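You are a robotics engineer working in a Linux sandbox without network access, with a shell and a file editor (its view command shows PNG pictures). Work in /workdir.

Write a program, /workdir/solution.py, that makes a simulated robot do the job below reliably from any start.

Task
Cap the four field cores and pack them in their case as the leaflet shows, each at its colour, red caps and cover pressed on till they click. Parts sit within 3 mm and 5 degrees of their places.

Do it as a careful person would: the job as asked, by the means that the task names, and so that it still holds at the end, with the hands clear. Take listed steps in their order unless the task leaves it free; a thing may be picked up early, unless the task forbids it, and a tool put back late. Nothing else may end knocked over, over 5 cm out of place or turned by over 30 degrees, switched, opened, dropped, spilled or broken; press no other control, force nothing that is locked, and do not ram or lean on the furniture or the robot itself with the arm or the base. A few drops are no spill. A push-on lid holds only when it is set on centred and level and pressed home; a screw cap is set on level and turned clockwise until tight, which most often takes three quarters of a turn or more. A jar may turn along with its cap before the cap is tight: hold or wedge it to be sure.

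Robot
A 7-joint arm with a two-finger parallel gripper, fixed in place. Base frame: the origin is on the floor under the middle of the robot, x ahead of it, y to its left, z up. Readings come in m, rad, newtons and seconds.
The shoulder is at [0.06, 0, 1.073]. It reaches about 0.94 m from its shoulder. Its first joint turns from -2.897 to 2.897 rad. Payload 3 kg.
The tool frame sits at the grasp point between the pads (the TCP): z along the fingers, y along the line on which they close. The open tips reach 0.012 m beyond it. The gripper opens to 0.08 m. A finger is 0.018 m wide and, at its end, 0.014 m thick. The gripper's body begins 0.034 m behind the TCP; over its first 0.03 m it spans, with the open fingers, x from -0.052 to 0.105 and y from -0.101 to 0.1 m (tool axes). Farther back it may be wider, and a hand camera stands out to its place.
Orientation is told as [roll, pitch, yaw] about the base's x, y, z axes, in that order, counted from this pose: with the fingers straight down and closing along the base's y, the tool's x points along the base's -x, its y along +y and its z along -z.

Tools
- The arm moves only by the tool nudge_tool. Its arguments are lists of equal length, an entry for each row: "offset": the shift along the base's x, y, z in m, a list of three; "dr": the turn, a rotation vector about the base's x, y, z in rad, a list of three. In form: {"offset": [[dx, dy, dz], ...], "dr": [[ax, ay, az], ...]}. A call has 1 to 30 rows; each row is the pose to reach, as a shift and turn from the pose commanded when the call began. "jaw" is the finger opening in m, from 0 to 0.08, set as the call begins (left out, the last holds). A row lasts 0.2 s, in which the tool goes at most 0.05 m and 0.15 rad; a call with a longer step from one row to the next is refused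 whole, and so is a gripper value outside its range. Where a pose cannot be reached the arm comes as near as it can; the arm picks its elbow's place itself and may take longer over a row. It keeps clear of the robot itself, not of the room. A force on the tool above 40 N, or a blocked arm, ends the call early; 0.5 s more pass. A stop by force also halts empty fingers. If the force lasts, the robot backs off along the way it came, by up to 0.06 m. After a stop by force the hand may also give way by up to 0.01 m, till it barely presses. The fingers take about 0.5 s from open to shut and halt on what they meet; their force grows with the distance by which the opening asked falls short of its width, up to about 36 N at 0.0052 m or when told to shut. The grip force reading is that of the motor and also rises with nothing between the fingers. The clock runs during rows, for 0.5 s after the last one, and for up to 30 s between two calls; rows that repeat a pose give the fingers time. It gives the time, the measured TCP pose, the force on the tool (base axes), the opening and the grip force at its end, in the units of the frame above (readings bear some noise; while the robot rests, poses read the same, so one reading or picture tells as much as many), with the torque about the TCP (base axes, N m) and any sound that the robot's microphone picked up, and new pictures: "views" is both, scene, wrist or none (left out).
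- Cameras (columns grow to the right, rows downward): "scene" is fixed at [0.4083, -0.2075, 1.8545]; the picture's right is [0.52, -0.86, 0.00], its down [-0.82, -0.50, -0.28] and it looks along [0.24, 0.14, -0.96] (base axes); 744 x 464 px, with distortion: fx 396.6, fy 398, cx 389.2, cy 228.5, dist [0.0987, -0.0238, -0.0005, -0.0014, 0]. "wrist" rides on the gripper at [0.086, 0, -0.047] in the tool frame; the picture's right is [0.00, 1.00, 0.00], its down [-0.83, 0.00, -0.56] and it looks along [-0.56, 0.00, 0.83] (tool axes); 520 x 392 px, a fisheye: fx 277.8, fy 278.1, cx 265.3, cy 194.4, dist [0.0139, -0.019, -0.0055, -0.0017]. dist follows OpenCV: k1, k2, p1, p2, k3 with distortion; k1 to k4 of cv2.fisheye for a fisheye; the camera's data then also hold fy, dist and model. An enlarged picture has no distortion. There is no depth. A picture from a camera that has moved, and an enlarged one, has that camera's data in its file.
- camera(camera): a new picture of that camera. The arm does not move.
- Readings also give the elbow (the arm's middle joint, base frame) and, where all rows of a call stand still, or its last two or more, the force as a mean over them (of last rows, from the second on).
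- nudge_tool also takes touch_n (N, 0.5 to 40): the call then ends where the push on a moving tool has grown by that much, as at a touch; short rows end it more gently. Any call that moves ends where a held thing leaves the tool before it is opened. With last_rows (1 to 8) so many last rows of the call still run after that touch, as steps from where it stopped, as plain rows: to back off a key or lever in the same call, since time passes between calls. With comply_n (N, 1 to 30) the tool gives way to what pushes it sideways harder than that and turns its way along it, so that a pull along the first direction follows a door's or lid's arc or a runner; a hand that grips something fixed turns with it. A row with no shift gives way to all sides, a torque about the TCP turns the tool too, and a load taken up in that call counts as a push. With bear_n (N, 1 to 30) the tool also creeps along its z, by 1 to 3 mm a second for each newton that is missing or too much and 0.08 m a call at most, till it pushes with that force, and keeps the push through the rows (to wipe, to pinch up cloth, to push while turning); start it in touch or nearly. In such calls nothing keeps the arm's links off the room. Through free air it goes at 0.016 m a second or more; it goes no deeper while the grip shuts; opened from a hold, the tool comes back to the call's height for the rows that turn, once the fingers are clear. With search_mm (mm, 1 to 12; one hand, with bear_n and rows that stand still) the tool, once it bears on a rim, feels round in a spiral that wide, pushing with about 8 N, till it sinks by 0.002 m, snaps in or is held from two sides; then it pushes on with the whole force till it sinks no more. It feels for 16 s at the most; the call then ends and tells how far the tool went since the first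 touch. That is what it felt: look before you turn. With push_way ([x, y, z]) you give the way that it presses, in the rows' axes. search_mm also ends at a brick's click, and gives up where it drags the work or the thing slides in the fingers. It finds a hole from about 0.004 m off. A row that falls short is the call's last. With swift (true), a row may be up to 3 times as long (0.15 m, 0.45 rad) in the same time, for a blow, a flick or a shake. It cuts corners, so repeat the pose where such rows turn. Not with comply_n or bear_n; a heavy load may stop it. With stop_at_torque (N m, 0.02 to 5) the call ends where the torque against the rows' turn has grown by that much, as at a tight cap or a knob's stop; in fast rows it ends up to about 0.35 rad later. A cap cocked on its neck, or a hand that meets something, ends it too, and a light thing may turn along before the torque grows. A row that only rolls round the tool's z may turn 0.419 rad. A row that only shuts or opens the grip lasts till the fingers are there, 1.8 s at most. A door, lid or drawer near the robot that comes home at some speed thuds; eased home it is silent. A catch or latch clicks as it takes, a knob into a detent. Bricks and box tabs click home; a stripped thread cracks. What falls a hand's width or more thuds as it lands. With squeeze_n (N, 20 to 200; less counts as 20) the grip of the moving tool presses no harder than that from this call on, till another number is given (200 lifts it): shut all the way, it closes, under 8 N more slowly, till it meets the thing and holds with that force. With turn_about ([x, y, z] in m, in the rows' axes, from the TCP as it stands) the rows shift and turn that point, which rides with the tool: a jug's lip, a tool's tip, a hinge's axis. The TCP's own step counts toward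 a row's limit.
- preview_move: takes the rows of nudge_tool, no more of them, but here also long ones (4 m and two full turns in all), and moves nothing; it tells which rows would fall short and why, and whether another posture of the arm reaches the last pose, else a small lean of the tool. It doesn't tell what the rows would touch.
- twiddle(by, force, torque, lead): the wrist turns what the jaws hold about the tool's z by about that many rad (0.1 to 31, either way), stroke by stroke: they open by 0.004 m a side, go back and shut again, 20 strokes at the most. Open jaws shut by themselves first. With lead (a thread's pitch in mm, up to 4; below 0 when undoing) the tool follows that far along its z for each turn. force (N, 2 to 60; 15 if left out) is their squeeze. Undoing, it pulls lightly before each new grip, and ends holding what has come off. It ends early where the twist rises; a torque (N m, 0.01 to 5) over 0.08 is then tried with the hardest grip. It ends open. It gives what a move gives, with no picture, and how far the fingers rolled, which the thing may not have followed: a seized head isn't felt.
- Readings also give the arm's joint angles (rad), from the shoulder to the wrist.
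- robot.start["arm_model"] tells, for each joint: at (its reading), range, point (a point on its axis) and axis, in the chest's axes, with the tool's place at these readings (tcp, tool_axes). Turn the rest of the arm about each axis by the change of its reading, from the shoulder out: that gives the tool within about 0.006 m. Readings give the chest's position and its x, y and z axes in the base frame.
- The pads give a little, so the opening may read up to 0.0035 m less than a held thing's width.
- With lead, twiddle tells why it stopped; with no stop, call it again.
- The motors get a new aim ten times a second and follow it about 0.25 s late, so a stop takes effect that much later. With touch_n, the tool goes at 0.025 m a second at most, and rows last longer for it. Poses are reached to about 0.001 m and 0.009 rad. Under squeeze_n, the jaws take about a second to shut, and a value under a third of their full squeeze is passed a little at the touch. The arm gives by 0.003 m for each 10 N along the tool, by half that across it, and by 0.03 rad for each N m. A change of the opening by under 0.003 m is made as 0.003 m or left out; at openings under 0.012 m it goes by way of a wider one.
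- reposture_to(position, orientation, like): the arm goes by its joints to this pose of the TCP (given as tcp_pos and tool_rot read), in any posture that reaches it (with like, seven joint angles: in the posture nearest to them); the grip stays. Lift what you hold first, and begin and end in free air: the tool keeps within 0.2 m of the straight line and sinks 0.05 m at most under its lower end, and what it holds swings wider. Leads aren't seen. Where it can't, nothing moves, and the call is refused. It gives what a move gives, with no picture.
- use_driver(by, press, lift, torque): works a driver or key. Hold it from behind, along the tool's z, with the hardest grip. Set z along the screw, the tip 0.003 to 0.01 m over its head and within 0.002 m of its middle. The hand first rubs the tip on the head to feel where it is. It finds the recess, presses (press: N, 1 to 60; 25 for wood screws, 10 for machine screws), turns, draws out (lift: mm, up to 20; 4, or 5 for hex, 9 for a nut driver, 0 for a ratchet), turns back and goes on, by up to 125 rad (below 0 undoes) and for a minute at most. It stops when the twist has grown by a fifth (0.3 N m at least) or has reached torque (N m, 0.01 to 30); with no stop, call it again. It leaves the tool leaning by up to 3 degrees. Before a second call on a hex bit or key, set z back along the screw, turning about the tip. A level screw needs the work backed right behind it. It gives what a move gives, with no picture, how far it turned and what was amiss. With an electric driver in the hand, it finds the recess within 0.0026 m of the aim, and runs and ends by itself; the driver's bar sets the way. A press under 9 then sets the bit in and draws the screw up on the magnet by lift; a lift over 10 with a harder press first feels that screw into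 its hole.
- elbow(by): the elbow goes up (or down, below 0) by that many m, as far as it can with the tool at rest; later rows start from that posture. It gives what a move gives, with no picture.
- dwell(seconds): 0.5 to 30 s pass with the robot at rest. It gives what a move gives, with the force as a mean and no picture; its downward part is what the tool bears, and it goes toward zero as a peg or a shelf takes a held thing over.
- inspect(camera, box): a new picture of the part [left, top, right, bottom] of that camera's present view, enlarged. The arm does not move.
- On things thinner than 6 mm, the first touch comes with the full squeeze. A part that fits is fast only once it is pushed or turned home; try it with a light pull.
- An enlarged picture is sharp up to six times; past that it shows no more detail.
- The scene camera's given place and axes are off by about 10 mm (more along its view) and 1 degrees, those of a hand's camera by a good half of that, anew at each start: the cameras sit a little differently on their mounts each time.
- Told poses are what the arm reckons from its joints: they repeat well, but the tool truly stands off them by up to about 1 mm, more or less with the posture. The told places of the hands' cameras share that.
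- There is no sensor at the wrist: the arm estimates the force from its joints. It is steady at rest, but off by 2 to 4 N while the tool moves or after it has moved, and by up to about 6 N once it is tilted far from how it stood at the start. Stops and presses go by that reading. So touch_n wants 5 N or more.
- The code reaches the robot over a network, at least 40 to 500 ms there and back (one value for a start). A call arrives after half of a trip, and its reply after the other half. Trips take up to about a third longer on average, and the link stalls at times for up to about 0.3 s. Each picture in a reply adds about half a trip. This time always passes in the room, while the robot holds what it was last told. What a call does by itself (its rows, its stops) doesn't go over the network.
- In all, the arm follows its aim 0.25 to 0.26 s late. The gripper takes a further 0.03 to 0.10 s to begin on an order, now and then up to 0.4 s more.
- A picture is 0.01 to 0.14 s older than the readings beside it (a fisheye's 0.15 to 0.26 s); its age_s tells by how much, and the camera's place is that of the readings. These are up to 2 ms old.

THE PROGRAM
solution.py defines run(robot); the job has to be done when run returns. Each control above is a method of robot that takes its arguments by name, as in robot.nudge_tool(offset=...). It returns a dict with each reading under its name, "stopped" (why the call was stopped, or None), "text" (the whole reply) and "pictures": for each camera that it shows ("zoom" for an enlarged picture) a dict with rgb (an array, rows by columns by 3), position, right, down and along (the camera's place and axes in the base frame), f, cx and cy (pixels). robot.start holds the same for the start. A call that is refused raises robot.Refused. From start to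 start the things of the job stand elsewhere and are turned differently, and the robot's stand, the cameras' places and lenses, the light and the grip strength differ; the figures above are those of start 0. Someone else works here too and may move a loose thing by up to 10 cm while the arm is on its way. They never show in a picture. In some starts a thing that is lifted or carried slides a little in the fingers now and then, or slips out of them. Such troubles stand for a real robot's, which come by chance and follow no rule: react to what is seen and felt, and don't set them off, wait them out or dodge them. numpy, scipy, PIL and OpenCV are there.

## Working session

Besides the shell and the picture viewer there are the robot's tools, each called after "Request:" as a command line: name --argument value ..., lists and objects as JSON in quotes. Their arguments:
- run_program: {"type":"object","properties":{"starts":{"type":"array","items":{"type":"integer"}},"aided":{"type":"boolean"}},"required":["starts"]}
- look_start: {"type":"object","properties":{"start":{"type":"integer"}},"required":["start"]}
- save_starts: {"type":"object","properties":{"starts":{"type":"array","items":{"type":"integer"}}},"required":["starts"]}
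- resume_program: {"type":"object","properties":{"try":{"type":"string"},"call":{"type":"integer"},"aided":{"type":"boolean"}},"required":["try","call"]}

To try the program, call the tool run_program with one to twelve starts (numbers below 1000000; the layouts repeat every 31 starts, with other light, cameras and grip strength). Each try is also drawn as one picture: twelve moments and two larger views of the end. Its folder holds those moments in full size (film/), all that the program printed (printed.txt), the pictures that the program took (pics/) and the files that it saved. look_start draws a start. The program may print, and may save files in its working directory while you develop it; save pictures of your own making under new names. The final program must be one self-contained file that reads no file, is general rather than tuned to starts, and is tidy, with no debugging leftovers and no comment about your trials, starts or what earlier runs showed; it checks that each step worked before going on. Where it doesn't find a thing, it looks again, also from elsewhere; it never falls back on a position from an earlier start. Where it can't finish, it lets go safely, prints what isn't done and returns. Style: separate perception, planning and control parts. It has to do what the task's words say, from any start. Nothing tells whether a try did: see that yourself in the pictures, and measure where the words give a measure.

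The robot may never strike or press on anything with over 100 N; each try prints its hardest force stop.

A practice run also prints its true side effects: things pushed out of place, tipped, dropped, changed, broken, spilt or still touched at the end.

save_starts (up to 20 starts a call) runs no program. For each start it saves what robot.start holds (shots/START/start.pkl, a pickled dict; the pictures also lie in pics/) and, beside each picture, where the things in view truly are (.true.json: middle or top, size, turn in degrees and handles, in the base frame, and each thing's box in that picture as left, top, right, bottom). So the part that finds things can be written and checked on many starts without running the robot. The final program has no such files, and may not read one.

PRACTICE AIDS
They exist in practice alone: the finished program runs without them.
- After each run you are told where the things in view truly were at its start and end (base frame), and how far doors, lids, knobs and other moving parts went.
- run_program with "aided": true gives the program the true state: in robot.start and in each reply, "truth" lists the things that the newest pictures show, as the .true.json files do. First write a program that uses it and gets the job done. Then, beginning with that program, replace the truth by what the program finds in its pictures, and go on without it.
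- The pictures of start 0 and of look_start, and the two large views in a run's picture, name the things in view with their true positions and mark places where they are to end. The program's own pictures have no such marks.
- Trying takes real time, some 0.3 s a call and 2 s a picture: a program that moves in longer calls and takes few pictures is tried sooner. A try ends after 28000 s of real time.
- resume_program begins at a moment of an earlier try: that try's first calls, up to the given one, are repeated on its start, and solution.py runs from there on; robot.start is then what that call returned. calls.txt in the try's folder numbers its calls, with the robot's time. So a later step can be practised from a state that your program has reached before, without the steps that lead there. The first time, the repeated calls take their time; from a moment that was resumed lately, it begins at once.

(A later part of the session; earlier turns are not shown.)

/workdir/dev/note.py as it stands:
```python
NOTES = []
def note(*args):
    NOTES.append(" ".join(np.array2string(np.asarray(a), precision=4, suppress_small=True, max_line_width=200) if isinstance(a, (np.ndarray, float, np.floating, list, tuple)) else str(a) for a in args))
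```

```bash
cd /workdir; ls; wc -l src/*.py dev/*; cat build.sh; cat src/a_head.py src/b_view.py
```

```text
build.sh
debug.py
dev
final.py
mont.py
pics
runs
shots
sol.py
solution.py
src
start0
stats.py
t1.py
    227 src/a_head.py
    339 src/b_view.py
     90 src/c_case.py
    260 src/d_parts.py
     55 src/g_stance.py
    223 src/h_plan.py
     74 src/m_arm.py
    289 src/p_job.py
     30 dev/base.py
      8 dev/cal.pkl
     28 dev/geo1.py
     36 dev/geo2.py
      3 dev/n.sh
      3 dev/note.py
     30 dev/off.py
  27427 dev/rows.pkl
     11 dev/t10.py
     13 dev/t2.py
     23 dev/t3.py
     11 dev/t4.py
     21 dev/t5.py
     20 dev/t6.py
     25 dev/t7.py
     23 dev/t8.py
     44 dev/t9.py
     29 dev/tail.py
     25 dev/tail_collect.py
     91 dev/vis0.py
  29458 total
#!/bin/bash
cd /workdir
cat src/[a-y]_*.py | grep -v '#D$' | sed -e :a -e '/^\n*$/{$d;N;ba' -e '}' > final.py
cat src/[a-y]_*.py dev/note.py > sol.py
cat sol.py dev/tail.py > debug.py
"""Cap four field cores and pack them in their case.

The leaflet's order is kept: foot caps into the wells, each core into the foot cap at its
colour (label to the front), red caps pressed on, the cover pressed on.

Parts of this file: measures, perception, planning, control, and the job that joins them.
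Lengths are in metres, angles in radians, forces in newtons.
"""
import functools
import itertools
from dataclasses import dataclass, field

import cv2
import numpy as np
from scipy.ndimage import maximum_filter
from scipy.optimize import least_squares
from scipy.signal import fftconvolve

# ======================================================================================
# Measures
# ======================================================================================

# The case. Its frame: origin in the middle of the deck, x along the row, y to the back.
DECK_HEIGHT = 0.024
DECK_HALF = (0.157, 0.043)
BASE_X, BASE_Y, BASE_TOP = 0.1672, (-0.0654, 0.0535), -0.0078
WELLS = (np.arange(4) - 1.5) * 0.076
WELL_MOUTH, WELL_BORE, WELL_CHAMFER, WELL_DEPTH = 0.031, 0.03025, 0.0012, 0.008
TAG_HALF, TAG_Y = 0.0241, (-0.0641, -0.0509)

# The cover. Its frame: origin in the middle of the handle's bar, x along the bar.
BAR_HALF = (0.054, 0.008, 0.007)
LEG_HALF, LEG_X = (0.007, 0.008, 0.008), 0.047
HANDLE_BEVEL = 0.002
SHELL_HALF, SHELL_HEIGHT = (0.162, 0.048), 0.063
BAR_HEIGHT = 0.086

# The leaflet. Its frame: origin in the middle of its lower edge, y to the back.
LEAFLET_HALF_WIDTH, LEAFLET_TOP = 0.21, np.array([0, 0.135, 0.265])


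@dataclass(frozen=True)
class Kind:
    """A sort of part. A round part's frame lies in its middle, z along its axis."""
    name: str
    radius: float       # half the width between the pads
    half: float         # from its frame down to its underside
    seat: float         # height of its underside over the deck, once in place
    rim: float          # height over the deck of the rim that it has to pass
    grip: float         # height of the TCP over its underside
    squeeze: float
    snaps: bool = False


FOOT = Kind("foot cap", 0.0294, 0.0083, -0.008, 0.0, 0.0185, 24)
CORE = Kind("core", 0.0265, 0.025, -0.005, 0.009, 0.038, 36)
CAP = Kind("red cap", 0.0294, 0.0063, 0.037, 0.045, 0.0145, 30, True)
COVER = Kind("cover", 0.008, BAR_HEIGHT, -0.008, 0.0, BAR_HEIGHT - 0.002, 36, True)
CORE_BORE, TEXT_HALF_ANGLE = 0.0249, 0.53
BEARINGS = np.radians(np.arange(0, 360, 2))

# The robot. Hand boxes are (lowest corner, highest corner) in the tool frame.
SHOULDER = np.array([0.06, 0.0, 1.073])
ARM_SPAN, WRIST_DROP, WRIST_OFFSET = 0.7194, 0.207, 0.088
ROLL_RANGE = (-1.9, 3.45)
JAW_OPEN, FINGER_TIP = 0.08, 0.012
CAMERA_AT, CAMERA_ALONG = np.array([0.086, 0, -0.047]), np.array([-0.56, 0, 0.83])
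HAND_BOXES = (((-0.022, -0.103, -0.06), (0.022, 0.103, -0.034)),
              ((-0.032, -0.103, -0.16), (0.032, 0.103, -0.06)),
              ((-0.052, -0.02, -0.09), (-0.02, 0.02, -0.038)),
              ((0.02, -0.018, -0.1), (0.108, 0.018, -0.04)),
              ((-0.06, -0.06, -0.3), (0.06, 0.06, -0.11)))
DOWN = np.diag([-1.0, 1.0, -1.0])
X, Y, Z = np.eye(3)


def finger_boxes(jaw):
    """The boxes that hold the two fingers at an opening."""
    steps = ((0.0, 0.014, -0.008, FINGER_TIP), (0.004, 0.02, -0.018, -0.008),
             (0.006, 0.027, -0.034, -0.018))
    return [((-0.0095, min(s * (jaw / 2 + a), s * (jaw / 2 + b)), z0),
             (0.0095, max(s * (jaw / 2 + a), s * (jaw / 2 + b)), z1))
            for s in (-1, 1) for a, b, z0, z1 in steps]


class Setback(Exception):
    """A step did not work; it may work at another try."""


class Stuck(Exception):
    """The job cannot go on."""


# ======================================================================================
# Geometry
# ======================================================================================

def unit(v):
    return v / (np.linalg.norm(v, axis=-1, keepdims=True) + 1e-12)


def wrap(angle):
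    return (angle + np.pi) % (2 * np.pi) - np.pi


def heading(angle):
    return np.stack([np.cos(angle), np.sin(angle), np.zeros_like(angle, float)], -1)


def turn(vector):
    """The rotation matrices of rotation vectors."""
    vector = np.asarray(vector, float)
    angle = np.linalg.norm(vector, axis=-1)[..., None, None]
    k = np.cross(np.eye(3), unit(vector)[..., None, :])
    return np.eye(3) + np.sin(angle) * k + (1 - np.cos(angle)) * k @ k


def turn_vector(matrix):
    return cv2.Rodrigues(np.ascontiguousarray(matrix))[0].ravel()


def swing(a, b):
    """The rotation vector of the shortest turn from direction a to direction b."""
    axis = np.cross(a, b)
    if np.linalg.norm(axis) < 1e-9:
        return np.zeros(3) if a @ b > 0 else np.pi * unit(np.cross(a, X if abs(a[0]) < 0.9 else Y))
    return unit(axis) * np.arctan2(np.linalg.norm(axis), a @ b)


def grid(*axes):
    return np.stack(np.meshgrid(*axes, indexing="ij"), -1).reshape(-1, len(axes))


def spread(limit, step):
    """Values from -limit to limit, zero among them."""
    n = int(round(limit / step))
    return np.arange(-n, n + 1) * step


@dataclass
class Pose:
    """A place and axes (as columns); both may hold a stack of poses."""
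    p: np.ndarray
    axes: np.ndarray = field(default_factory=lambda: np.eye(3))

    @staticmethod
    def level(p, yaw):
        return Pose(np.asarray(p, float), turn(np.multiply.outer(yaw, Z)))

    def __matmul__(self, other):
        return Pose(self.p + (self.axes @ other.p[..., None])[..., 0], self.axes @ other.axes)

    def __getitem__(self, i):
        return Pose(self.p[i], self.axes[i])

    def inverse(self):
        return Pose(-self.p @ self.axes, self.axes.T)

    def out(self, points):
        """Points of this frame, told in the outer frame."""
        points = np.asarray(points, float)
        origin = self.p[..., None, :] if self.p.ndim > 1 else self.p
        return points @ np.swapaxes(self.axes, -1, -2) + origin

    def into(self, points):
        return (points - self.p) @ self.axes

    def moved(self, step):
        """This pose shifted and turned along its own axes by (x, y, z, rx, ry, rz)."""
        return self @ Pose(step[..., :3], turn(step[..., 3:]))

    @property
    def yaw(self):
        return np.arctan2(self.axes[1, 0], self.axes[0, 0])

    @property
    def tilt(self):
        return np.arccos(np.clip(self.axes[2, 2], -1, 1))


def box_points(low, high, step):
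    """Points on the faces of a box."""
    points = grid(*[np.linspace(a, b, int(np.ceil((b - a) / step)) + 1) for a, b in zip(low, high)])
    return points[(np.isclose(points, low) | np.isclose(points, high)).any(1)]


@dataclass
class Body:
    """A box, or a cylinder along its z, given by its half sizes."""
    pose: Pose
    half: tuple
    round: bool = False

    def distance(self, points):
        q = abs(self.pose.into(points))
        if self.round:
            q = np.stack([np.hypot(q[..., 0], q[..., 1]), q[..., 2]], -1) - self.half[1:]
        else:
            q = q - self.half
        return np.linalg.norm(np.maximum(q, 0), axis=-1) + np.minimum(q.max(-1), 0)

    def skin(self, step=0.02):
        """Points on its surface."""
        if not self.round:
            return self.pose.out(box_points(np.negative(self.half), self.half, step))
        ring = self.half[0] * heading(np.linspace(0, 2 * np.pi, 24, endpoint=False))
        return self.pose.out(np.concatenate([ring + z * self.half[2] * Z for z in (-1, 0, 1)]))

    def may_hide(self, point, eye):
        """False if a plane parts this body from both the point and the eye."""
        distance = self.distance(point)
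        away = unit(self.distance(point + 1e-4 * np.eye(3)) - distance)
        return distance + away @ (eye - point) < 0.03


def box(pose, low, high):
    return Body(pose @ Pose(np.add(low, high) / 2), tuple(np.subtract(high, low) / 2))


def bodies_of(kind, pose):
    if kind is not COVER:
        return [Body(pose, (kind.radius, kind.radius, kind.half), True)]
    roof = SHELL_HEIGHT - BAR_HEIGHT
    return [box(pose, (-SHELL_HALF[0], -SHELL_HALF[1], -BAR_HEIGHT), (*SHELL_HALF, roof)),
            box(pose, (-BAR_HALF[0], -BAR_HALF[1], roof), BAR_HALF)]


# ======================================================================================
# Perception: pictures, and fitting a shape's edges to them
# ======================================================================================

class View:
    """One picture with its camera. The mount is the error of the camera's told pose."""

    def __init__(self, picture, mount):
        self.rgb = picture["rgb"]
        self.size = np.array(self.rgb.shape[1::-1])
        u, _, vt = np.linalg.svd(np.column_stack([picture[k] for k in ("right", "down", "along")]))
        self.told = Pose(np.array(picture["position"], float), u @ vt)
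        self.focal = np.array([picture["f"], picture.get("fy", picture["f"])])
        self.centre = np.array([picture["cx"], picture["cy"]])
        self.model, self.dist = picture.get("model"), picture.get("dist")
        self.smooth = cv2.GaussianBlur(self.rgb.astype(np.float32), (0, 0), 0.8)
        self.clear = np.zeros(self.rgb.shape[:2], np.uint8)
        self.clear[3:-3, 3:-3] = 1
        if self.model == "fisheye":
            rows, columns = np.indices(self.clear.shape)
            self.clear[np.hypot(columns - self.centre[0], rows - self.centre[1]) > 1.08 * self.focal[0]] = 0
        self.layers = {}
        self.set_mount(mount)

    def set_mount(self, mount):
        self.camera = self.told.moved(mount)

    def project(self, points):
        q = self.camera.into(points)
        if self.model == "fisheye":
            r = np.hypot(q[..., 0], q[..., 1]) + 1e-12
            angle = np.minimum(np.arctan2(r, q[..., 2]), 1.3)
            bent = angle * np.polyval([*self.dist[3::-1], 1], angle ** 2)
            xy = q[..., :2] * (bent / r)[..., None]
        else:
            xy = np.clip(q[..., :2] / np.maximum(q[..., 2:], 1e-4), -2, 2)
            if self.model:
                k1, k2, _, _, k3 = self.dist
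                xy = xy * np.polyval([k3, k2, k1, 1], np.minimum((xy ** 2).sum(-1), 2))[..., None]
        return xy * self.focal + self.centre

    def layer(self, name):
        """The picture in one of the terms in which edges are looked for; all stay above zero."""
        if name not in self.layers:
            red, green, blue = np.moveaxis(self.smooth, 2, 0)
            self.layers[name] = {"light": lambda: (red + green + blue) / 3 + 25,
                                 "blue": lambda: blue + 25,
                                 "unred": lambda: 200 * (green + 6) / (red + green + 12),
                                 "colour": lambda: self.smooth + 25}[name]()
        return self.layers[name]

    @staticmethod
    def read(image, pixels, how=cv2.INTER_LINEAR):
        flat = pixels.reshape(-1, 2).astype(np.float32)
        maps = np.pad(flat, ((0, 1024 - len(flat) % 1024), (0, 0))).reshape(-1, 1024, 2)
        values = cv2.remap(image, maps, None, how).reshape(-1, *image.shape[2:])[:len(flat)]
        return values.reshape(pixels.shape[:-1] + image.shape[2:])

    def shows(self, pixels, mask=None):
        return self.read(self.clear if mask is None else mask, pixels, cv2.INTER_NEAREST) > 0

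    def without(self, bodies):
        """The mask of clear pixels, less those that the bodies cover."""
        mask = self.clear.copy()
        for body in bodies:
            points = body.skin()
            ahead = points[self.camera.into(points)[:, 2] > 0.005]
            if len(ahead) > 2:
                hull = cv2.convexHull(np.round(self.project(ahead)).astype(np.int32))
                cv2.fillConvexPoly(mask, hull, 0)
                cv2.polylines(mask, [hull], True, 0, 7)
        return mask

    def hiders(self, bodies, point):
        return [body for body in bodies if body.may_hide(point, self.camera.p)]

    def pixel_size(self, point):
        return np.linalg.norm(point - self.camera.p, axis=-1) / self.focal[0]


@dataclass
class Edges:
    """Points on a shape's edges in its own frame. The layer grows along `outward`; on the
    layer "colour" it may change either way."""
    layer: str
    points: np.ndarray
    along: np.ndarray
    outward: np.ndarray
    valid: np.ndarray


def join(parts):
    """One set of edges for each layer."""
    joined = []
    for layer in dict.fromkeys(e.layer for e in parts):
        same = [e for e in parts if e.layer == layer]
        joined.append(Edges(layer, *[np.concatenate([getattr(e, k) for e in same], -2)
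                                     for k in ("points", "along", "outward")],
                            np.concatenate([e.valid for e in same], -1)))
    return joined


def edges(layer, eye, points, along, outward, valid=True):
    """Edges with all arrays brought to one shape, for one eye or a stack of eyes."""
    arrays = np.broadcast_arrays(points, along, outward, eye[..., None, :])[:3]
    return Edges(layer, *arrays, np.broadcast_to(valid, arrays[0].shape[:-1]))


def stretch(a, b, count):
    """Points evenly between two ends, and their direction."""
    a, b = np.asarray(a, float), np.asarray(b, float)
    return a + (np.arange(count)[:, None] + 1) / (count + 1) * (b - a), unit(b - a)


def rectangle(xs, ys, z, counts):
    """The sides of a level rectangle: points, direction, outward."""
    for y, outward in zip(ys, (-Y, Y)):
        yield *stretch((xs[0], y, z), (xs[1], y, z), counts[0]), outward
    for x, outward in zip(xs, (-X, X)):
        yield *stretch((x, ys[0], z), (x, ys[1], z), counts[1]), outward


def case_shape(eye):
    parts = [edges("light", eye, p, t, -n) for p, t, n in
             rectangle((-DECK_HALF[0], DECK_HALF[0]), (-DECK_HALF[1], DECK_HALF[1]), 0, (48, 16))]
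    ring = heading(np.linspace(0, 2 * np.pi, 40, endpoint=False))
    for x in WELLS:
        facing = (ring * unit((eye[..., None, :] - x * X - WELL_MOUTH * ring) * (X + Y))).sum(-1)
        along = np.cross(Z, ring)
        parts.append(edges("light", eye, x * X + WELL_MOUTH * ring, along, ring, facing > 0.3))
        parts.append(edges("light", eye, x * X + WELL_BORE * ring - WELL_CHAMFER * Z, along, ring,
                           facing < -0.3))
        for p, t, n in rectangle((x - TAG_HALF, x + TAG_HALF), TAG_Y, BASE_TOP, (8, 4)):
            over_deck = p[:, 1] - BASE_TOP * (eye[..., 1:2] - p[:, 1]) / (eye[..., 2:] - BASE_TOP)
            parts.append(edges("light", eye, p, t, -n, over_deck < -DECK_HALF[1] - 0.002))
    return join(parts)


def round_shape(kind, sunk=0.0):
    """The outline of a round part as an eye sees it, less the depth by which it is sunk in its
    seat; for a core also the rim round its soil."""
    layer = {FOOT: "light", CAP: "unred", CORE: "colour"}[kind]
    steps = np.linspace(-1, 1, 42)[1:-1]

    def shape(eye):
        bearing = np.arctan2(eye[..., 1:2], eye[..., :1])
        away = np.hypot(eye[..., :1], eye[..., 1:2])
        graze = np.arccos(np.minimum(kind.radius / (away + 1e-9), 1))
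        parts = []
        for end, height in ((1, kind.half), (-1, sunk - kind.half)):
            face_seen = end * (eye[..., 2:] - height) > 0
            ring = heading(np.where(face_seen, bearing + np.pi + steps * (np.pi - graze),
                                    bearing + steps * graze))
            outward = np.where(face_seen[..., None], ring, unit(ring + end * Z))
            parts.append(edges(layer, eye, kind.radius * ring + height * Z,
                               np.cross(Z, ring), outward, face_seen | (graze > 0.5)))
            side = heading(bearing + end * graze)
            heights, _ = stretch((sunk - kind.half) * Z, kind.half * Z, int(kind.half / 0.002))
            parts.append(edges(layer, eye, kind.radius * side + heights, Z, side, graze > 0.5))
        if kind is CORE:
            ring = heading(np.linspace(0, 2 * np.pi, 100, endpoint=False))
            parts[0].valid = np.zeros_like(parts[0].valid)
            parts.append(edges("blue", eye, CORE_BORE * ring + kind.half * Z, np.cross(Z, ring), ring,
                               eye[..., 2:] > kind.half + 0.1 * away))
        return join(parts)

    return shape


def crosses_box(points, eye, centre, half):
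    """Whether the lines through an eye and points pass through a box."""
    ray = eye - points
    ray = np.where(abs(ray) < 1e-9, 1e-9, ray)
    a, b = (centre - half - points) / ray, (centre + half - points) / ray
    return np.minimum(a, b).max(-1) < np.maximum(a, b).min(-1)


def handle_shape(eye):
    """The outline of the cover's handle: a bar on two legs, all with rounded edges."""
    leg_z = -BAR_HALF[2] - LEG_HALF[2]
    boxes = [(np.zeros(3), np.array(BAR_HALF))]
    boxes += [(np.array([x, 0, leg_z]), np.array(LEG_HALF)) for x in (-LEG_X, LEG_X)]
    parts, eyes = [], eye[..., None, :]
    for centre, half in boxes:
        inner = half - HANDLE_BEVEL
        for k, s1, s2 in itertools.product(range(3), (-1, 1), (-1, 1)):
            along, n1, n2 = np.eye(3)[k], s1 * np.eye(3)[k - 1], s2 * np.eye(3)[k - 2]
            middle = centre + (n1 + n2) * inner
            points, _ = stretch(middle - along * inner, middle + along * inner,
                                30 if inner[k] > 0.02 else 5)
            outward = unit(np.cross(along, eyes - points))
            outward = outward * np.sign(outward @ (n1 + n2))[..., None]
            valid = (outward @ n1 > -0.02) & (outward @ n2 > -0.02)
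            points = points + HANDLE_BEVEL * outward
            for other, other_half in boxes:
                if other is not centre:
                    valid = valid & ~crosses_box(points + 0.001 * outward, eyes, other, other_half)
            parts.append(edges("light", eye, points, along, outward, valid))
    return join(parts)


def leaflet_shape(eye):
    """The lower edge of the leaflet and the lower part of its sides."""
    side, up = LEAFLET_HALF_WIDTH * X, 0.6 * LEAFLET_TOP
    return join([edges("blue", eye, *stretch(s * side, s * side + up, 20), -s * X) for s in (-1, 1)]
                + [edges("blue", eye, *stretch(-side, side, 30), unit(up))])


def shape_of(kind, sunk=0.0):
    return handle_shape if kind is COVER else round_shape(kind, sunk)


def edge_normals(view, points, along, outward):
    """Where edge points lie in a picture, and the outward direction there."""
    pixels = view.project(points)
    normals = unit(view.project(points + 1e-4 * along) - pixels)[..., ::-1] * (1, -1)
    side = ((view.project(points + 1e-4 * outward) - pixels) * normals).sum(-1, keepdims=True)
    return pixels, normals * np.sign(side)


def contrast(views, shape, poses, gap, thin=1, full=0.4):
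    """For each of a stack of poses, how clearly the pictures show the shape's edges, to within
    a gap: 0 for not at all, 1 for all over."""
    total, count = np.zeros(len(poses.p)), np.zeros(len(poses.p))
    for view, start in itertools.product(views, range(0, len(poses.p), 1000)):
        some = slice(start, start + 1000)
        batch = poses[some]
        eye = ((view.camera.p - batch.p)[:, None] @ batch.axes)[:, 0]
        for e in shape(eye):
            used = np.flatnonzero(e.valid.any(0))[::thin]
            if not len(used):
                continue
            points, across = e.points[:, used], gap * e.outward[:, used]
            inner, outer = (view.project(batch.out(points + s * across)) for s in (-1, 1))
            inside, outside = (view.read(view.layer(e.layer), x) for x in (inner, outer))
            step = 2 * (outside - inside) / (outside + inside + 1)
            if e.layer == "colour":
                step = abs(step).max(-1)
            seen = e.valid[:, used] & view.shows(inner) & view.shows(outer)
            total[some] += (np.clip(step / full, -1, 1) * seen).sum(1)
            count[some] += seen.sum(1)
    return total / np.maximum(count, max(0.6 * count.max(), 1))


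def find_edges(view, shape, pose, reach, mask):
    """Search across each edge point for the edge in the picture. Gives the points, their pull
    (pixels for each metre of shift), the edge's offset in pixels and whether there was one."""
    found = []
    span = max(2.0, reach / view.pixel_size(pose.p))
    offsets = spread(span + 1, 0.5)
    for e in shape(pose.into(view.camera.p)):
        points = pose.out(e.points[e.valid])
        pixels, normals = edge_normals(view, points, e.along[e.valid] @ pose.axes.T,
                                       e.outward[e.valid] @ pose.axes.T)
        seen = view.shows(pixels + 2 * normals, mask) & view.shows(pixels - 2 * normals, mask)
        if not seen.any():
            continue
        points, pixels, normals = points[seen], pixels[seen], normals[seen]
        line = pixels[:, None] + offsets[:, None] * normals[:, None]
        profile = view.read(view.layer(e.layer), line)
        slope = (profile[:, 2:] - profile[:, :-2]) / (profile.mean(1, keepdims=True) + 1)
        if e.layer == "colour":
            slope = np.linalg.norm(slope, axis=-1) / 2
        slope = slope * view.shows(line[:, 1:-1], mask)
        a, b, c = slope[:, :-2], slope[:, 1:-1], slope[:, 2:]
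        merit = b * ((b >= a) & (b >= c)) * np.exp(-0.5 * (offsets[2:-2] / span) ** 2)
        k, i = merit.argmax(1), np.arange(len(points))
        a, b, c = a[i, k], b[i, k], c[i, k]
        offset = offsets[2:-2][k] + 0.25 * (a - c) / np.minimum(a - 2 * b + c, -1e-6)
        pull = np.stack([((view.project(points + 1e-5 * d) - pixels) * normals).sum(1) / 1e-5
                         for d in np.eye(3)], 1)
        found.append((points, pull, offset, (merit[i, k] > 0) & (b > 0.02)))
    return [np.concatenate(x) for x in zip(*found)] if found else None


@dataclass
class Fit:
    pose: Pose
    support: float      # share of the edge points in view that lie on an edge
    count: int          # edge points in view
    mount: np.ndarray


def fit_edges(views, shape, pose, leeway, reaches, hidden=(), mount=None, prior=None):
    """Move a shape till its edges lie on those in the pictures. The leeway tells how far each
    of its six freedoms may be off the prior (by default the first pose); a reach is how far a
    round searches. Blur may swell the shape. With a mount, the camera's mount is fitted too."""
    prior = prior or pose
    masks = [view.without(hidden) for view in views]
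    stiffness = 1 / (np.array([*leeway, 0.3, *[0.01] * 3, *[0.02] * 3]) + 1e-7) ** 2
    n = 7 if mount is None else 13
    support, count = 0.0, 0
    for reach in reaches:
        rows, offsets, near, count = [], [], [], 0
        for view, mask in zip(views, masks):
            found = find_edges(view, shape, pose, reach, mask)
            if found is None:
                continue
            count += len(found[0])
            points, pull, offset = (x[found[3]] for x in found[:3])
            camera = view.camera
            rows.append(np.hstack([
                pull @ pose.axes, np.cross(points - pose.p, pull) @ pose.axes, np.ones((len(pull), 1)),
                -pull @ camera.axes, -np.cross(points - camera.p, pull) @ camera.axes]))
            offsets.append(offset)
            near.append(np.full(len(offset), max(0.8, 0.0005 / view.pixel_size(pose.p))))
        if sum(map(len, offsets)) < 12:
            return Fit(pose, 0.0, count, mount)
        rows, offsets = np.vstack(rows)[:, :n], np.concatenate(offsets)
        off = prior.inverse() @ pose
        off = np.concatenate([off.p, turn_vector(off.axes), [0], np.zeros(6) if mount is None else mount])
        step = np.zeros(n)
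        for _ in range(10):
            miss = offsets - rows @ step
            weight = 1 / (1 + (miss / max(0.6, 2 * np.median(abs(miss)))) ** 2) ** 2
            step = np.linalg.solve(rows.T @ (rows * weight[:, None]) + np.diag(stiffness[:n]),
                                   rows.T @ (weight * offsets) - (stiffness * off)[:n])
        support = (abs(offsets - rows @ step) < np.concatenate(near)).sum() / count
        pose = pose.moved(step[:6])
        if mount is not None:
            mount = mount + step[7:]
            for view in views:
                view.set_mount(mount)
    return Fit(pose, support, count, mount)


def fit_near(view, shape, pose, limits, step, leeway, hidden=()):
    """Find a shape within limits (along its own x, y, z) of a pose."""
    poses = pose.moved(grid(*[spread(limit, step) for limit in limits], [0], [0], [0]))
    first = poses[contrast([view], shape, poses, 0.7 * step, thin=2).argmax()]
    return fit_edges([view], shape, first, leeway, np.geomspace(1.5 * step, 0.0015, 5), hidden)


def share_in_view(view, shape, pose, hidden):
    """The share of a shape's outline that a picture could show."""
    points = np.concatenate([e.points[e.valid] for e in shape(pose.into(view.camera.p))])
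    return view.shows(view.project(pose.out(points)), view.without(hidden)).mean()
```

```bash
cd /workdir; cat src/c_case.py
```

```text
# ======================================================================================
# Perception: the case
# ======================================================================================

def case_template(step):
    """How bright and how grey the case is, seen from above."""
    x, y = np.meshgrid(spread(0.18, step), spread(0.078, step))
    bright, grey = np.full(x.shape, 0.5), np.zeros(x.shape)
    base = (abs(x) < BASE_X) & (y > BASE_Y[0]) & (y < BASE_Y[1])
    bright[base], grey[base] = -0.3, 0.5
    bright[(abs(x) < DECK_HALF[0]) & (abs(y) < DECK_HALF[1])] = 0.4
    for well in WELLS:
        bright[np.hypot(x - well, y) < WELL_MOUTH] = -0.1
        bright[(abs(x - well) < TAG_HALF) & (y > TAG_Y[0]) & (y < TAG_Y[1])] = 0.4
    return cv2.GaussianBlur(np.dstack([bright, grey]).astype(np.float32), (0, 0), 0.8)


def find_case(view):
    """The case's pose from one picture, or None. The height of the deck is searched too."""
    step, count = 0.005, 110
    template = case_template(step)
    red, _, blue = np.moveaxis(view.smooth + 4, 2, 0)
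    image = np.dstack([np.log(view.smooth.max(2) + 25), np.clip(np.log(blue / red), -0.8, 0.3)])
    offsets = np.stack(np.meshgrid(*[spread(count * step, step)] * 2), -1) @ np.eye(2, 3)
    dither = (0.05 * (np.indices(offsets.shape[:2]).sum(0) % 2)).astype(np.float32)
    sight = view.camera.axes[:, 2]
    guesses = []
    for height in np.arange(0.67, 0.87, 0.03):
        middle = view.camera.p + sight * (height - view.camera.p[2]) / sight[2]
        pixels = view.project(middle + offsets)
        plan, seen = view.read(image, pixels), view.shows(pixels)
        plan[~seen] = plan[seen].mean(0)
        best = (-np.inf, None)
        for yaw in np.radians(np.arange(0, 360, 5)):
            warp = cv2.getRotationMatrix2D((count, count), np.degrees(yaw), 1)
            turned = cv2.warpAffine(plan, warp, plan.shape[:2], borderMode=cv2.BORDER_REPLICATE)
            match = sum(cv2.matchTemplate(turned[..., c] + dither, template[..., c].copy(),
                                          cv2.TM_CCOEFF_NORMED) for c in (0, 1))
            _, score, _, at = cv2.minMaxLoc(match)
            if score > best[0]:
                xy = (np.add(at, np.array(template.shape[1::-1]) // 2) - count) * step
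                best = (score, Pose.level(Pose.level(middle, yaw).out([*xy, 0]), yaw))
        guesses.append(best)
    fits = [fit_edges([view], case_shape, pose, (0.02, 0.02, 0.03, 0.01, 0.01, 0.1),
                      (0.008, 0.006, 0.004, 0.003, 0.002, 0.002))
            for _, pose in sorted(guesses, key=lambda g: -g[0])[:3]]
    best = max(fits, key=lambda f: f.support * min(f.count, 300))
    return Pose.level(best.pose.p, best.pose.yaw) if best.support > 0.6 and best.count > 250 else None


def calibrate(views, case):
    """The case's pose and the camera's mount, from pictures of the case from several sides."""
    fits = [fit_near(view, case_shape, case, (0.025,) * 3, 0.005, (0.03,) * 6) for view in views]
    good = [(view, fit) for view, fit in zip(views, fits) if fit.support > 0.6 and fit.count > 150]
    if len(good) < 4:
        raise Setback("the case shows in too few pictures")
    marks = grid((-0.1, 0.1), (-0.04, 0.04), [0])

    def misses(x):
        seen = [view.told.moved(x[:6]) @ view.camera.inverse() @ fit.pose for view, fit in good]
        true = Pose.level(case.p + x[6:9], case.yaw + x[9])
        return np.concatenate([(pose.out(marks) - true.out(marks)).ravel() for pose in seen] + [0.05 * x])

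    x = least_squares(misses, np.zeros(10), loss="soft_l1", f_scale=0.002).x
    for view in views:
        view.set_mount(x[:6])
    fit = fit_edges(views, case_shape, Pose.level(case.p + x[6:9], case.yaw + x[9]),
                    (0.02, 0.02, 0.02, 0, 0, 0.05), (0.004, 0.003, 0.002, 0.002, 0.0015), mount=x[:6])
    if fit.support < 0.65:
        raise Setback("the pictures of the case disagree")
    return fit


def chroma(colours):
    """Colours with their brightness taken out."""
    logs = np.log(colours + 8)
    return logs - logs.mean(-1, keepdims=True)


def read_case(views, case):
    """The chroma of the deck, which is grey, and of the tag at each well."""
    def chroma_at(points):
        pixels = [view.project(case.out(points)) for view in views]
        return chroma(np.median(np.concatenate(
            [view.read(view.smooth, at)[view.shows(at)] for view, at in zip(views, pixels)]), 0))

    return (chroma_at(grid(spread(0.14, 0.01), (-0.037, 0.037), [0])),
            np.array([chroma_at(grid(x + spread(0.016, 0.004), [np.mean(TAG_Y)], [BASE_TOP])) for x in WELLS]))
```

```bash
cd /workdir; cat src/d_parts.py
```

```text
# ======================================================================================
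# Perception: the loose things
# ======================================================================================

def plan_view(view, layer, height, step, limit):
    """A picture laid onto a level plane: the plane's points, the layer there and what shows."""
    middle = view.camera.p + 0.1 * view.camera.axes[:, 2]
    points = np.stack(np.meshgrid(*[spread(limit, step)] * 2), -1) @ np.eye(2, 3) + [*middle[:2], height]
    pixels = view.project(points)
    return points, view.read(view.layer(layer), pixels), view.shows(pixels).astype(np.float32)


def darker_within(plan, seen, inner, *outers):
    """At each place, by how much an inner patch is darker than the darkest of some outer ones."""
    means, enough = [], True
    for patch in (inner, *outers):
        kernel = (patch / patch.sum()).astype(np.float32)
        total, share = fftconvolve(np.stack([plan * seen, seen]), kernel[None], "same", axes=(1, 2))
        means.append(np.maximum(total / np.maximum(share, 0.1), 1))
        enough = enough & (share > 0.6)
    return np.log(np.min(means[1:], 0) / means[0]) * enough


def peaks(score, least, apart, most):
    """The places of the highest peaks of a score."""
    at = np.argwhere((score == maximum_filter(score, apart)) & (score > least))
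    return [tuple(i) for i in at[np.argsort(-score[tuple(at.T)])[:most]]]


def guess_round(view, kind, floor):
    """Places on a level floor where the upper face of a round part may show."""
    layer, radius = {FOOT: ("light", FOOT.radius), CAP: ("unred", CAP.radius), CORE: ("blue", CORE_BORE)}[kind]
    points, plan, seen = plan_view(view, layer, floor + 2 * kind.half, 0.004, 0.5)
    r = np.hypot(*np.meshgrid(*[spread(0.04, 0.004)] * 2)) - radius
    score = darker_within(plan, seen, (r < -0.002) & (r > -0.014), (r > 0.001) & (r < 0.008))
    return [Pose(points[at] - kind.half * Z) for at in peaks(score, 0.17, 9, 30)]


def guess_cover(view, floor):
    """Poses over a level floor in which the bar of the cover's handle may show."""
    points, plan, seen = plan_view(view, "light", floor + BAR_HEIGHT, 0.003, 0.36)
    xy = np.stack(np.meshgrid(*[spread(0.069, 0.003)] * 2), -1) @ np.eye(2, 3)
    yaws, scores = np.radians(np.arange(0, 180, 6)), []
    for yaw in yaws:
        u, v, _ = np.moveaxis(abs(xy @ turn(yaw * Z)), -1, 0)
        scores.append(darker_within(plan, seen, (u < 0.05) & (v < 0.006),
                                    (u < 0.036) & (v > 0.013) & (v < 0.022),
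                                    (u > 0.059) & (u < 0.068) & (v < 0.008)))
    best = np.argmax(scores, 0)
    return [Pose.level(points[at], yaws[best[at]]) for at in peaks(np.max(scores, 0), 0.25, 11, 5)]


def face_fits(view, kind, pose, grey):
    """Whether a round part's upper face has its sort's look: black, red or speckled soil."""
    points = grid(spread(0.016, 0.002), spread(0.016, 0.002), [kind.half])
    pixels = view.project(pose.out(points[np.hypot(*points.T[:2]) < 0.016]))
    colours = view.read(view.smooth, pixels)[view.shows(pixels)]
    if len(colours) < 30:
        return False
    red, green, _ = chroma(np.median(colours, 0)) - grey
    light = np.log(colours.sum(1) + 42)
    speckle = np.median(abs(light - np.median(light)))
    note("face", kind.name, pose.p, red - green, speckle) #D
    return {FOOT: abs(red - green) < 0.2, CAP: red - green > 0.5,
            CORE: 0.06 < red - green < 0.7 and speckle > 0.025}[kind]


def coarseness(view, point):
    """How much of a level face at a point one pixel spans."""
    return view.pixel_size(point) / max(unit(view.camera.p - point)[2], 0.01)


def confirm(view, kind, pose, bodies, grey):
    """The exact pose of an upright part that is near a guessed pose, or None."""
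    shape, hidden = shape_of(kind), view.hiders(bodies, pose.p)
    if coarseness(view, pose.p) > 0.003 or share_in_view(view, shape, pose, hidden) < 0.6:
        return None
    leeway = (0.01, 0.01, 0, 0, 0, 0.1 if kind is COVER else 0)
    fit = fit_near(view, shape, pose, (0.008, 0.008, 0), 0.002, leeway, hidden)
    clear = contrast([view], shape, fit.pose.moved(np.zeros((1, 6))), 0.002)[0]
    note("confirm", kind.name, fit.pose.p, fit.support, clear) #D
    if fit.support < (0.65 if kind is CORE else 0.75) or clear < 0.55:
        return None
    return fit.pose if kind is COVER or face_fits(view, kind, fit.pose, grey) else None


def fit_leaflet(view, pose):
    fit = fit_edges([view], leaflet_shape, pose, (0.02, 0.02, 0, 0, 0, 0.1), (0.012, 0.008, 0.005, 0.003))
    note("leaflet", fit.pose.p, fit.pose.yaw, fit.support, fit.count) #D
    return fit.pose if fit.support > 0.6 and fit.count > 35 else None


def find_leaflet(view, case):
    """The pose of the leaflet, which stands somewhere behind the case, or None."""
    poses = case.moved(grid(spread(0.24, 0.012), 0.26 + spread(0.156, 0.012), [-DECK_HEIGHT],
                            [0], [0], spread(0.45, 0.05)))
    return fit_leaflet(view, poses[contrast([view], leaflet_shape, poses, 0.008, thin=2).argmax()])


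class Side:
    """What the pictures have shown of a core's side, in one column for each bearing."""
    HEIGHTS = np.linspace(-0.011, 0.01, 15)

    def __init__(self):
        self.colours = np.zeros((len(self.HEIGHTS), len(BEARINGS), 3))
        self.grain = np.full(len(BEARINGS), np.inf)

    def add(self, view, middle, hidden):
        points = middle + CORE.radius * heading(BEARINGS)
        facing = (unit(view.camera.p - points) * heading(BEARINGS)).sum(1)
        grain = view.pixel_size(points) / np.maximum(facing, 1e-3)
        pixels = view.project(points + self.HEIGHTS[:, None, None] * Z)
        better = (facing > 0.3) & (grain < np.minimum(self.grain, 0.004))
        better &= view.shows(pixels, view.without(hidden)).all(0)
        self.colours[:, better] = view.read(view.smooth, pixels)[:, better]
        self.grain[better] = grain[better]

    def well(self, tags):
        """The well whose tag has the band's colour, or None. The label looks like the palest tag."""
        columns = chroma(np.median(self.colours[:, np.isfinite(self.grain)], 0))
        votes = np.bincount(np.linalg.norm(columns[:, None] - tags, axis=2).argmin(1), minlength=len(tags))
        palest = np.linalg.norm(tags - tags.mean(0), axis=1).argmin()
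        pale_votes, votes[palest] = votes[palest], 0
        if votes.max() >= 12:
            return int(votes.argmax())
        return int(palest) if pale_votes > 55 else None

    def label(self):
        """The likeliest bearing of the label, and whether that is sure."""
        seen, value = self.grain < 0.003, self.colours.max(2) + 10
        ink = np.clip((1 - value.min(0) / value.max(0) - 0.14) / 0.2, 0, 1)
        within = abs(wrap(BEARINGS[:, None] - BEARINGS)) < TEXT_HALF_ANGLE
        cost = (abs(ink - within) * seen).sum(1)
        likely = cost < cost.min() + 1.5
        near = np.cos(np.minimum(1.5 * abs(wrap(BEARINGS[:, None] - BEARINGS)), np.pi / 2))
        group = likely * (near[(likely * (near @ likely)).argmax()] > 0.3)
        bearing = np.angle(group @ np.exp(1j * BEARINGS))
        inked = (ink * seen) @ (abs(wrap(BEARINGS - bearing)) < TEXT_HALF_ANGLE)
        return bearing, bool(inked > 20 and (abs(wrap(BEARINGS[likely] - bearing)) < 0.08).all())


@dataclass(eq=False)
class Part:
    kind: Kind
    pose: Pose
    grain: float = np.inf       # how coarse the picture was that gave the pose
    misses: int = 0             # pictures in a row that should have shown it and did not
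    side: Side = field(default_factory=Side)

    def bodies(self):
        return bodies_of(self.kind, self.pose)


class Scene:
    """What is known of the table, kept up to date with every picture."""

    def __init__(self, case, grey, tags):
        self.case, self.grey, self.tags = case, grey, tags
        self.table = case.p[2] - DECK_HEIGHT
        self.leaflet = None
        self.loose, self.seated = [], []
        self.ground = [case.p]      # points that are known to lie over the table

    def seat(self, kind, well, yaw=0.0):
        """Where a part belongs; the yaw counts from the case's."""
        return self.case @ Pose.level([0 if kind is COVER else WELLS[well], 0, kind.seat + kind.half], yaw)

    def fixed_bodies(self):
        bodies = [box(self.case, (-BASE_X, BASE_Y[0], -DECK_HEIGHT), (BASE_X, BASE_Y[1], BASE_TOP)),
                  box(self.case, (-DECK_HALF[0], -DECK_HALF[1], BASE_TOP), (*DECK_HALF, 0))]
        if self.leaflet:
            sheet = self.leaflet @ Pose(np.zeros(3), turn(swing(Z, unit(LEAFLET_TOP))))
            bodies.append(box(sheet, (-LEAFLET_HALF_WIDTH, 0, 0),
                              (LEAFLET_HALF_WIDTH, 0.04, np.linalg.norm(LEAFLET_TOP))))
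        return bodies + [body for part in self.seated for body in part.bodies()]

    def bodies(self, *but):
        return self.fixed_bodies() + [body for part in self.loose if part not in but for body in part.bodies()]

    def of_kind(self, kind):
        return [part for part in self.loose if part.kind is kind]

    def wanted(self, kind):
        return (1 if kind is COVER else len(WELLS)) - sum(part.kind is kind for part in self.seated)

    def update(self, view):
        if not self.leaflet or (share_in_view(view, leaflet_shape, self.leaflet, ()) > 0.6
                                and not fit_leaflet(view, self.leaflet)):
            self.leaflet = find_leaflet(view, self.case) or self.leaflet
        bodies = self.fixed_bodies()
        for kind in (COVER, CORE, CAP, FOOT):
            if self.wanted(kind):
                self.merge(view, kind, self.detect(view, kind, bodies))
                bodies += [body for part in self.of_kind(kind) if not part.misses for body in part.bodies()]

    def detect(self, view, kind, bodies):
        """The poses of the parts of one sort that a picture shows standing on the table."""
        def confirmed(guesses):
            free = [pose for pose in guesses
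                    if min(body.distance(pose.p) for body in bodies) > kind.radius - 0.012]
            return [pose for pose in (confirm(view, kind, pose, bodies, self.grey) for pose in free) if pose]

        if kind is not COVER:
            return confirmed(guess_round(view, kind, self.table))
        return (confirmed([part.pose for part in self.of_kind(COVER)])
                or confirmed(guess_cover(view, self.table))[:1])

    def merge(self, view, kind, poses):
        """Match what a picture shows with what is known; a part that has moved counts as new."""
        seen = []
        for pose in poses:
            near = [part for part in self.of_kind(kind) if np.linalg.norm(part.pose.p - pose.p) < 0.012]
            part = near[0] if near else Part(kind, pose)
            grain = coarseness(view, pose.p)
            if grain < 1.3 * part.grain or np.linalg.norm(part.pose.p - pose.p) > 4 * grain:
                part.pose, part.grain = pose, grain
            part.misses = 0
            self.loose = [other for other in self.loose if np.linalg.norm(other.pose.p - pose.p) > 0.045]
            self.loose.append(part)
            self.ground.append(pose.p)
            seen.append((part, pose))
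        for part, pose in seen if kind is CORE else ():
            part.side.add(view, pose.p, view.hiders(self.bodies(part), pose.p))
        for part in self.of_kind(kind):
            if all(part is not other for other, _ in seen) and coarseness(view, part.pose.p) < 0.002:
                hidden = view.hiders(self.bodies(part), part.pose.p)
                part.misses += share_in_view(view, shape_of(kind), part.pose, hidden) > 0.85
        for part in sorted(self.of_kind(kind), key=lambda p: (p.misses, p.grain))[self.wanted(kind):]:
            if part.misses:
                self.loose.remove(part)


def measure_held(view, kind, pose):
    """The pose of a held part that may have slid in the fingers, or None."""
    shape = shape_of(kind)
    leeway = (0.01, 0.001, 0.01, 0.005, 0.05, 0.005) if kind is COVER else (0.01, 0.01, 0.01, 0.03, 0.03, 0)
    fit = fit_edges([view], shape, pose, leeway, (0.003, 0.002, 0.0015, 0.001))
    if fit.support < 0.8:
        wide = fit_near(view, shape, pose, (0.014, 0.014, 0.014), 0.002, (0.01,) * 3 + (0.15, 0.15, leeway[5]))
        fit = max(fit, wide, key=lambda f: f.support)
    note("held", kind.name, (pose.inverse() @ fit.pose).p, fit.pose.tilt, fit.support, fit.count) #D
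    return fit.pose if fit.support > 0.6 else None


def measure_case(view, case, bodies):
    """The case's pose as this picture has it, which takes out the arm's error at this spot."""
    fit = fit_edges([view], case_shape, case, (0.001, 0.001, 0.001, 0, 0, 0.003), (0.003, 0.002, 0.001), bodies)
    note("case", case.into(fit.pose.p), fit.support, fit.count) #D
    return fit.pose if fit.support > 0.7 and fit.count > 40 else case


def measure_seated(view, kind, seat):
    """The pose of a part that lies at or on its seat, or None."""
    shape = shape_of(kind, kind.rim - kind.seat if kind in (FOOT, CORE) else 0)
    leeway = (0.002, 0.002, 0.002, 0.02, 0.02, 0.02 if kind is COVER else 0)
    fit = fit_edges([view], shape, seat, leeway, (0.003, 0.002, 0.0015, 0.001))
    note("seated", kind.name, seat.into(fit.pose.p), fit.pose.tilt, fit.support, fit.count) #D
    return fit.pose if fit.support > 0.55 else None
```

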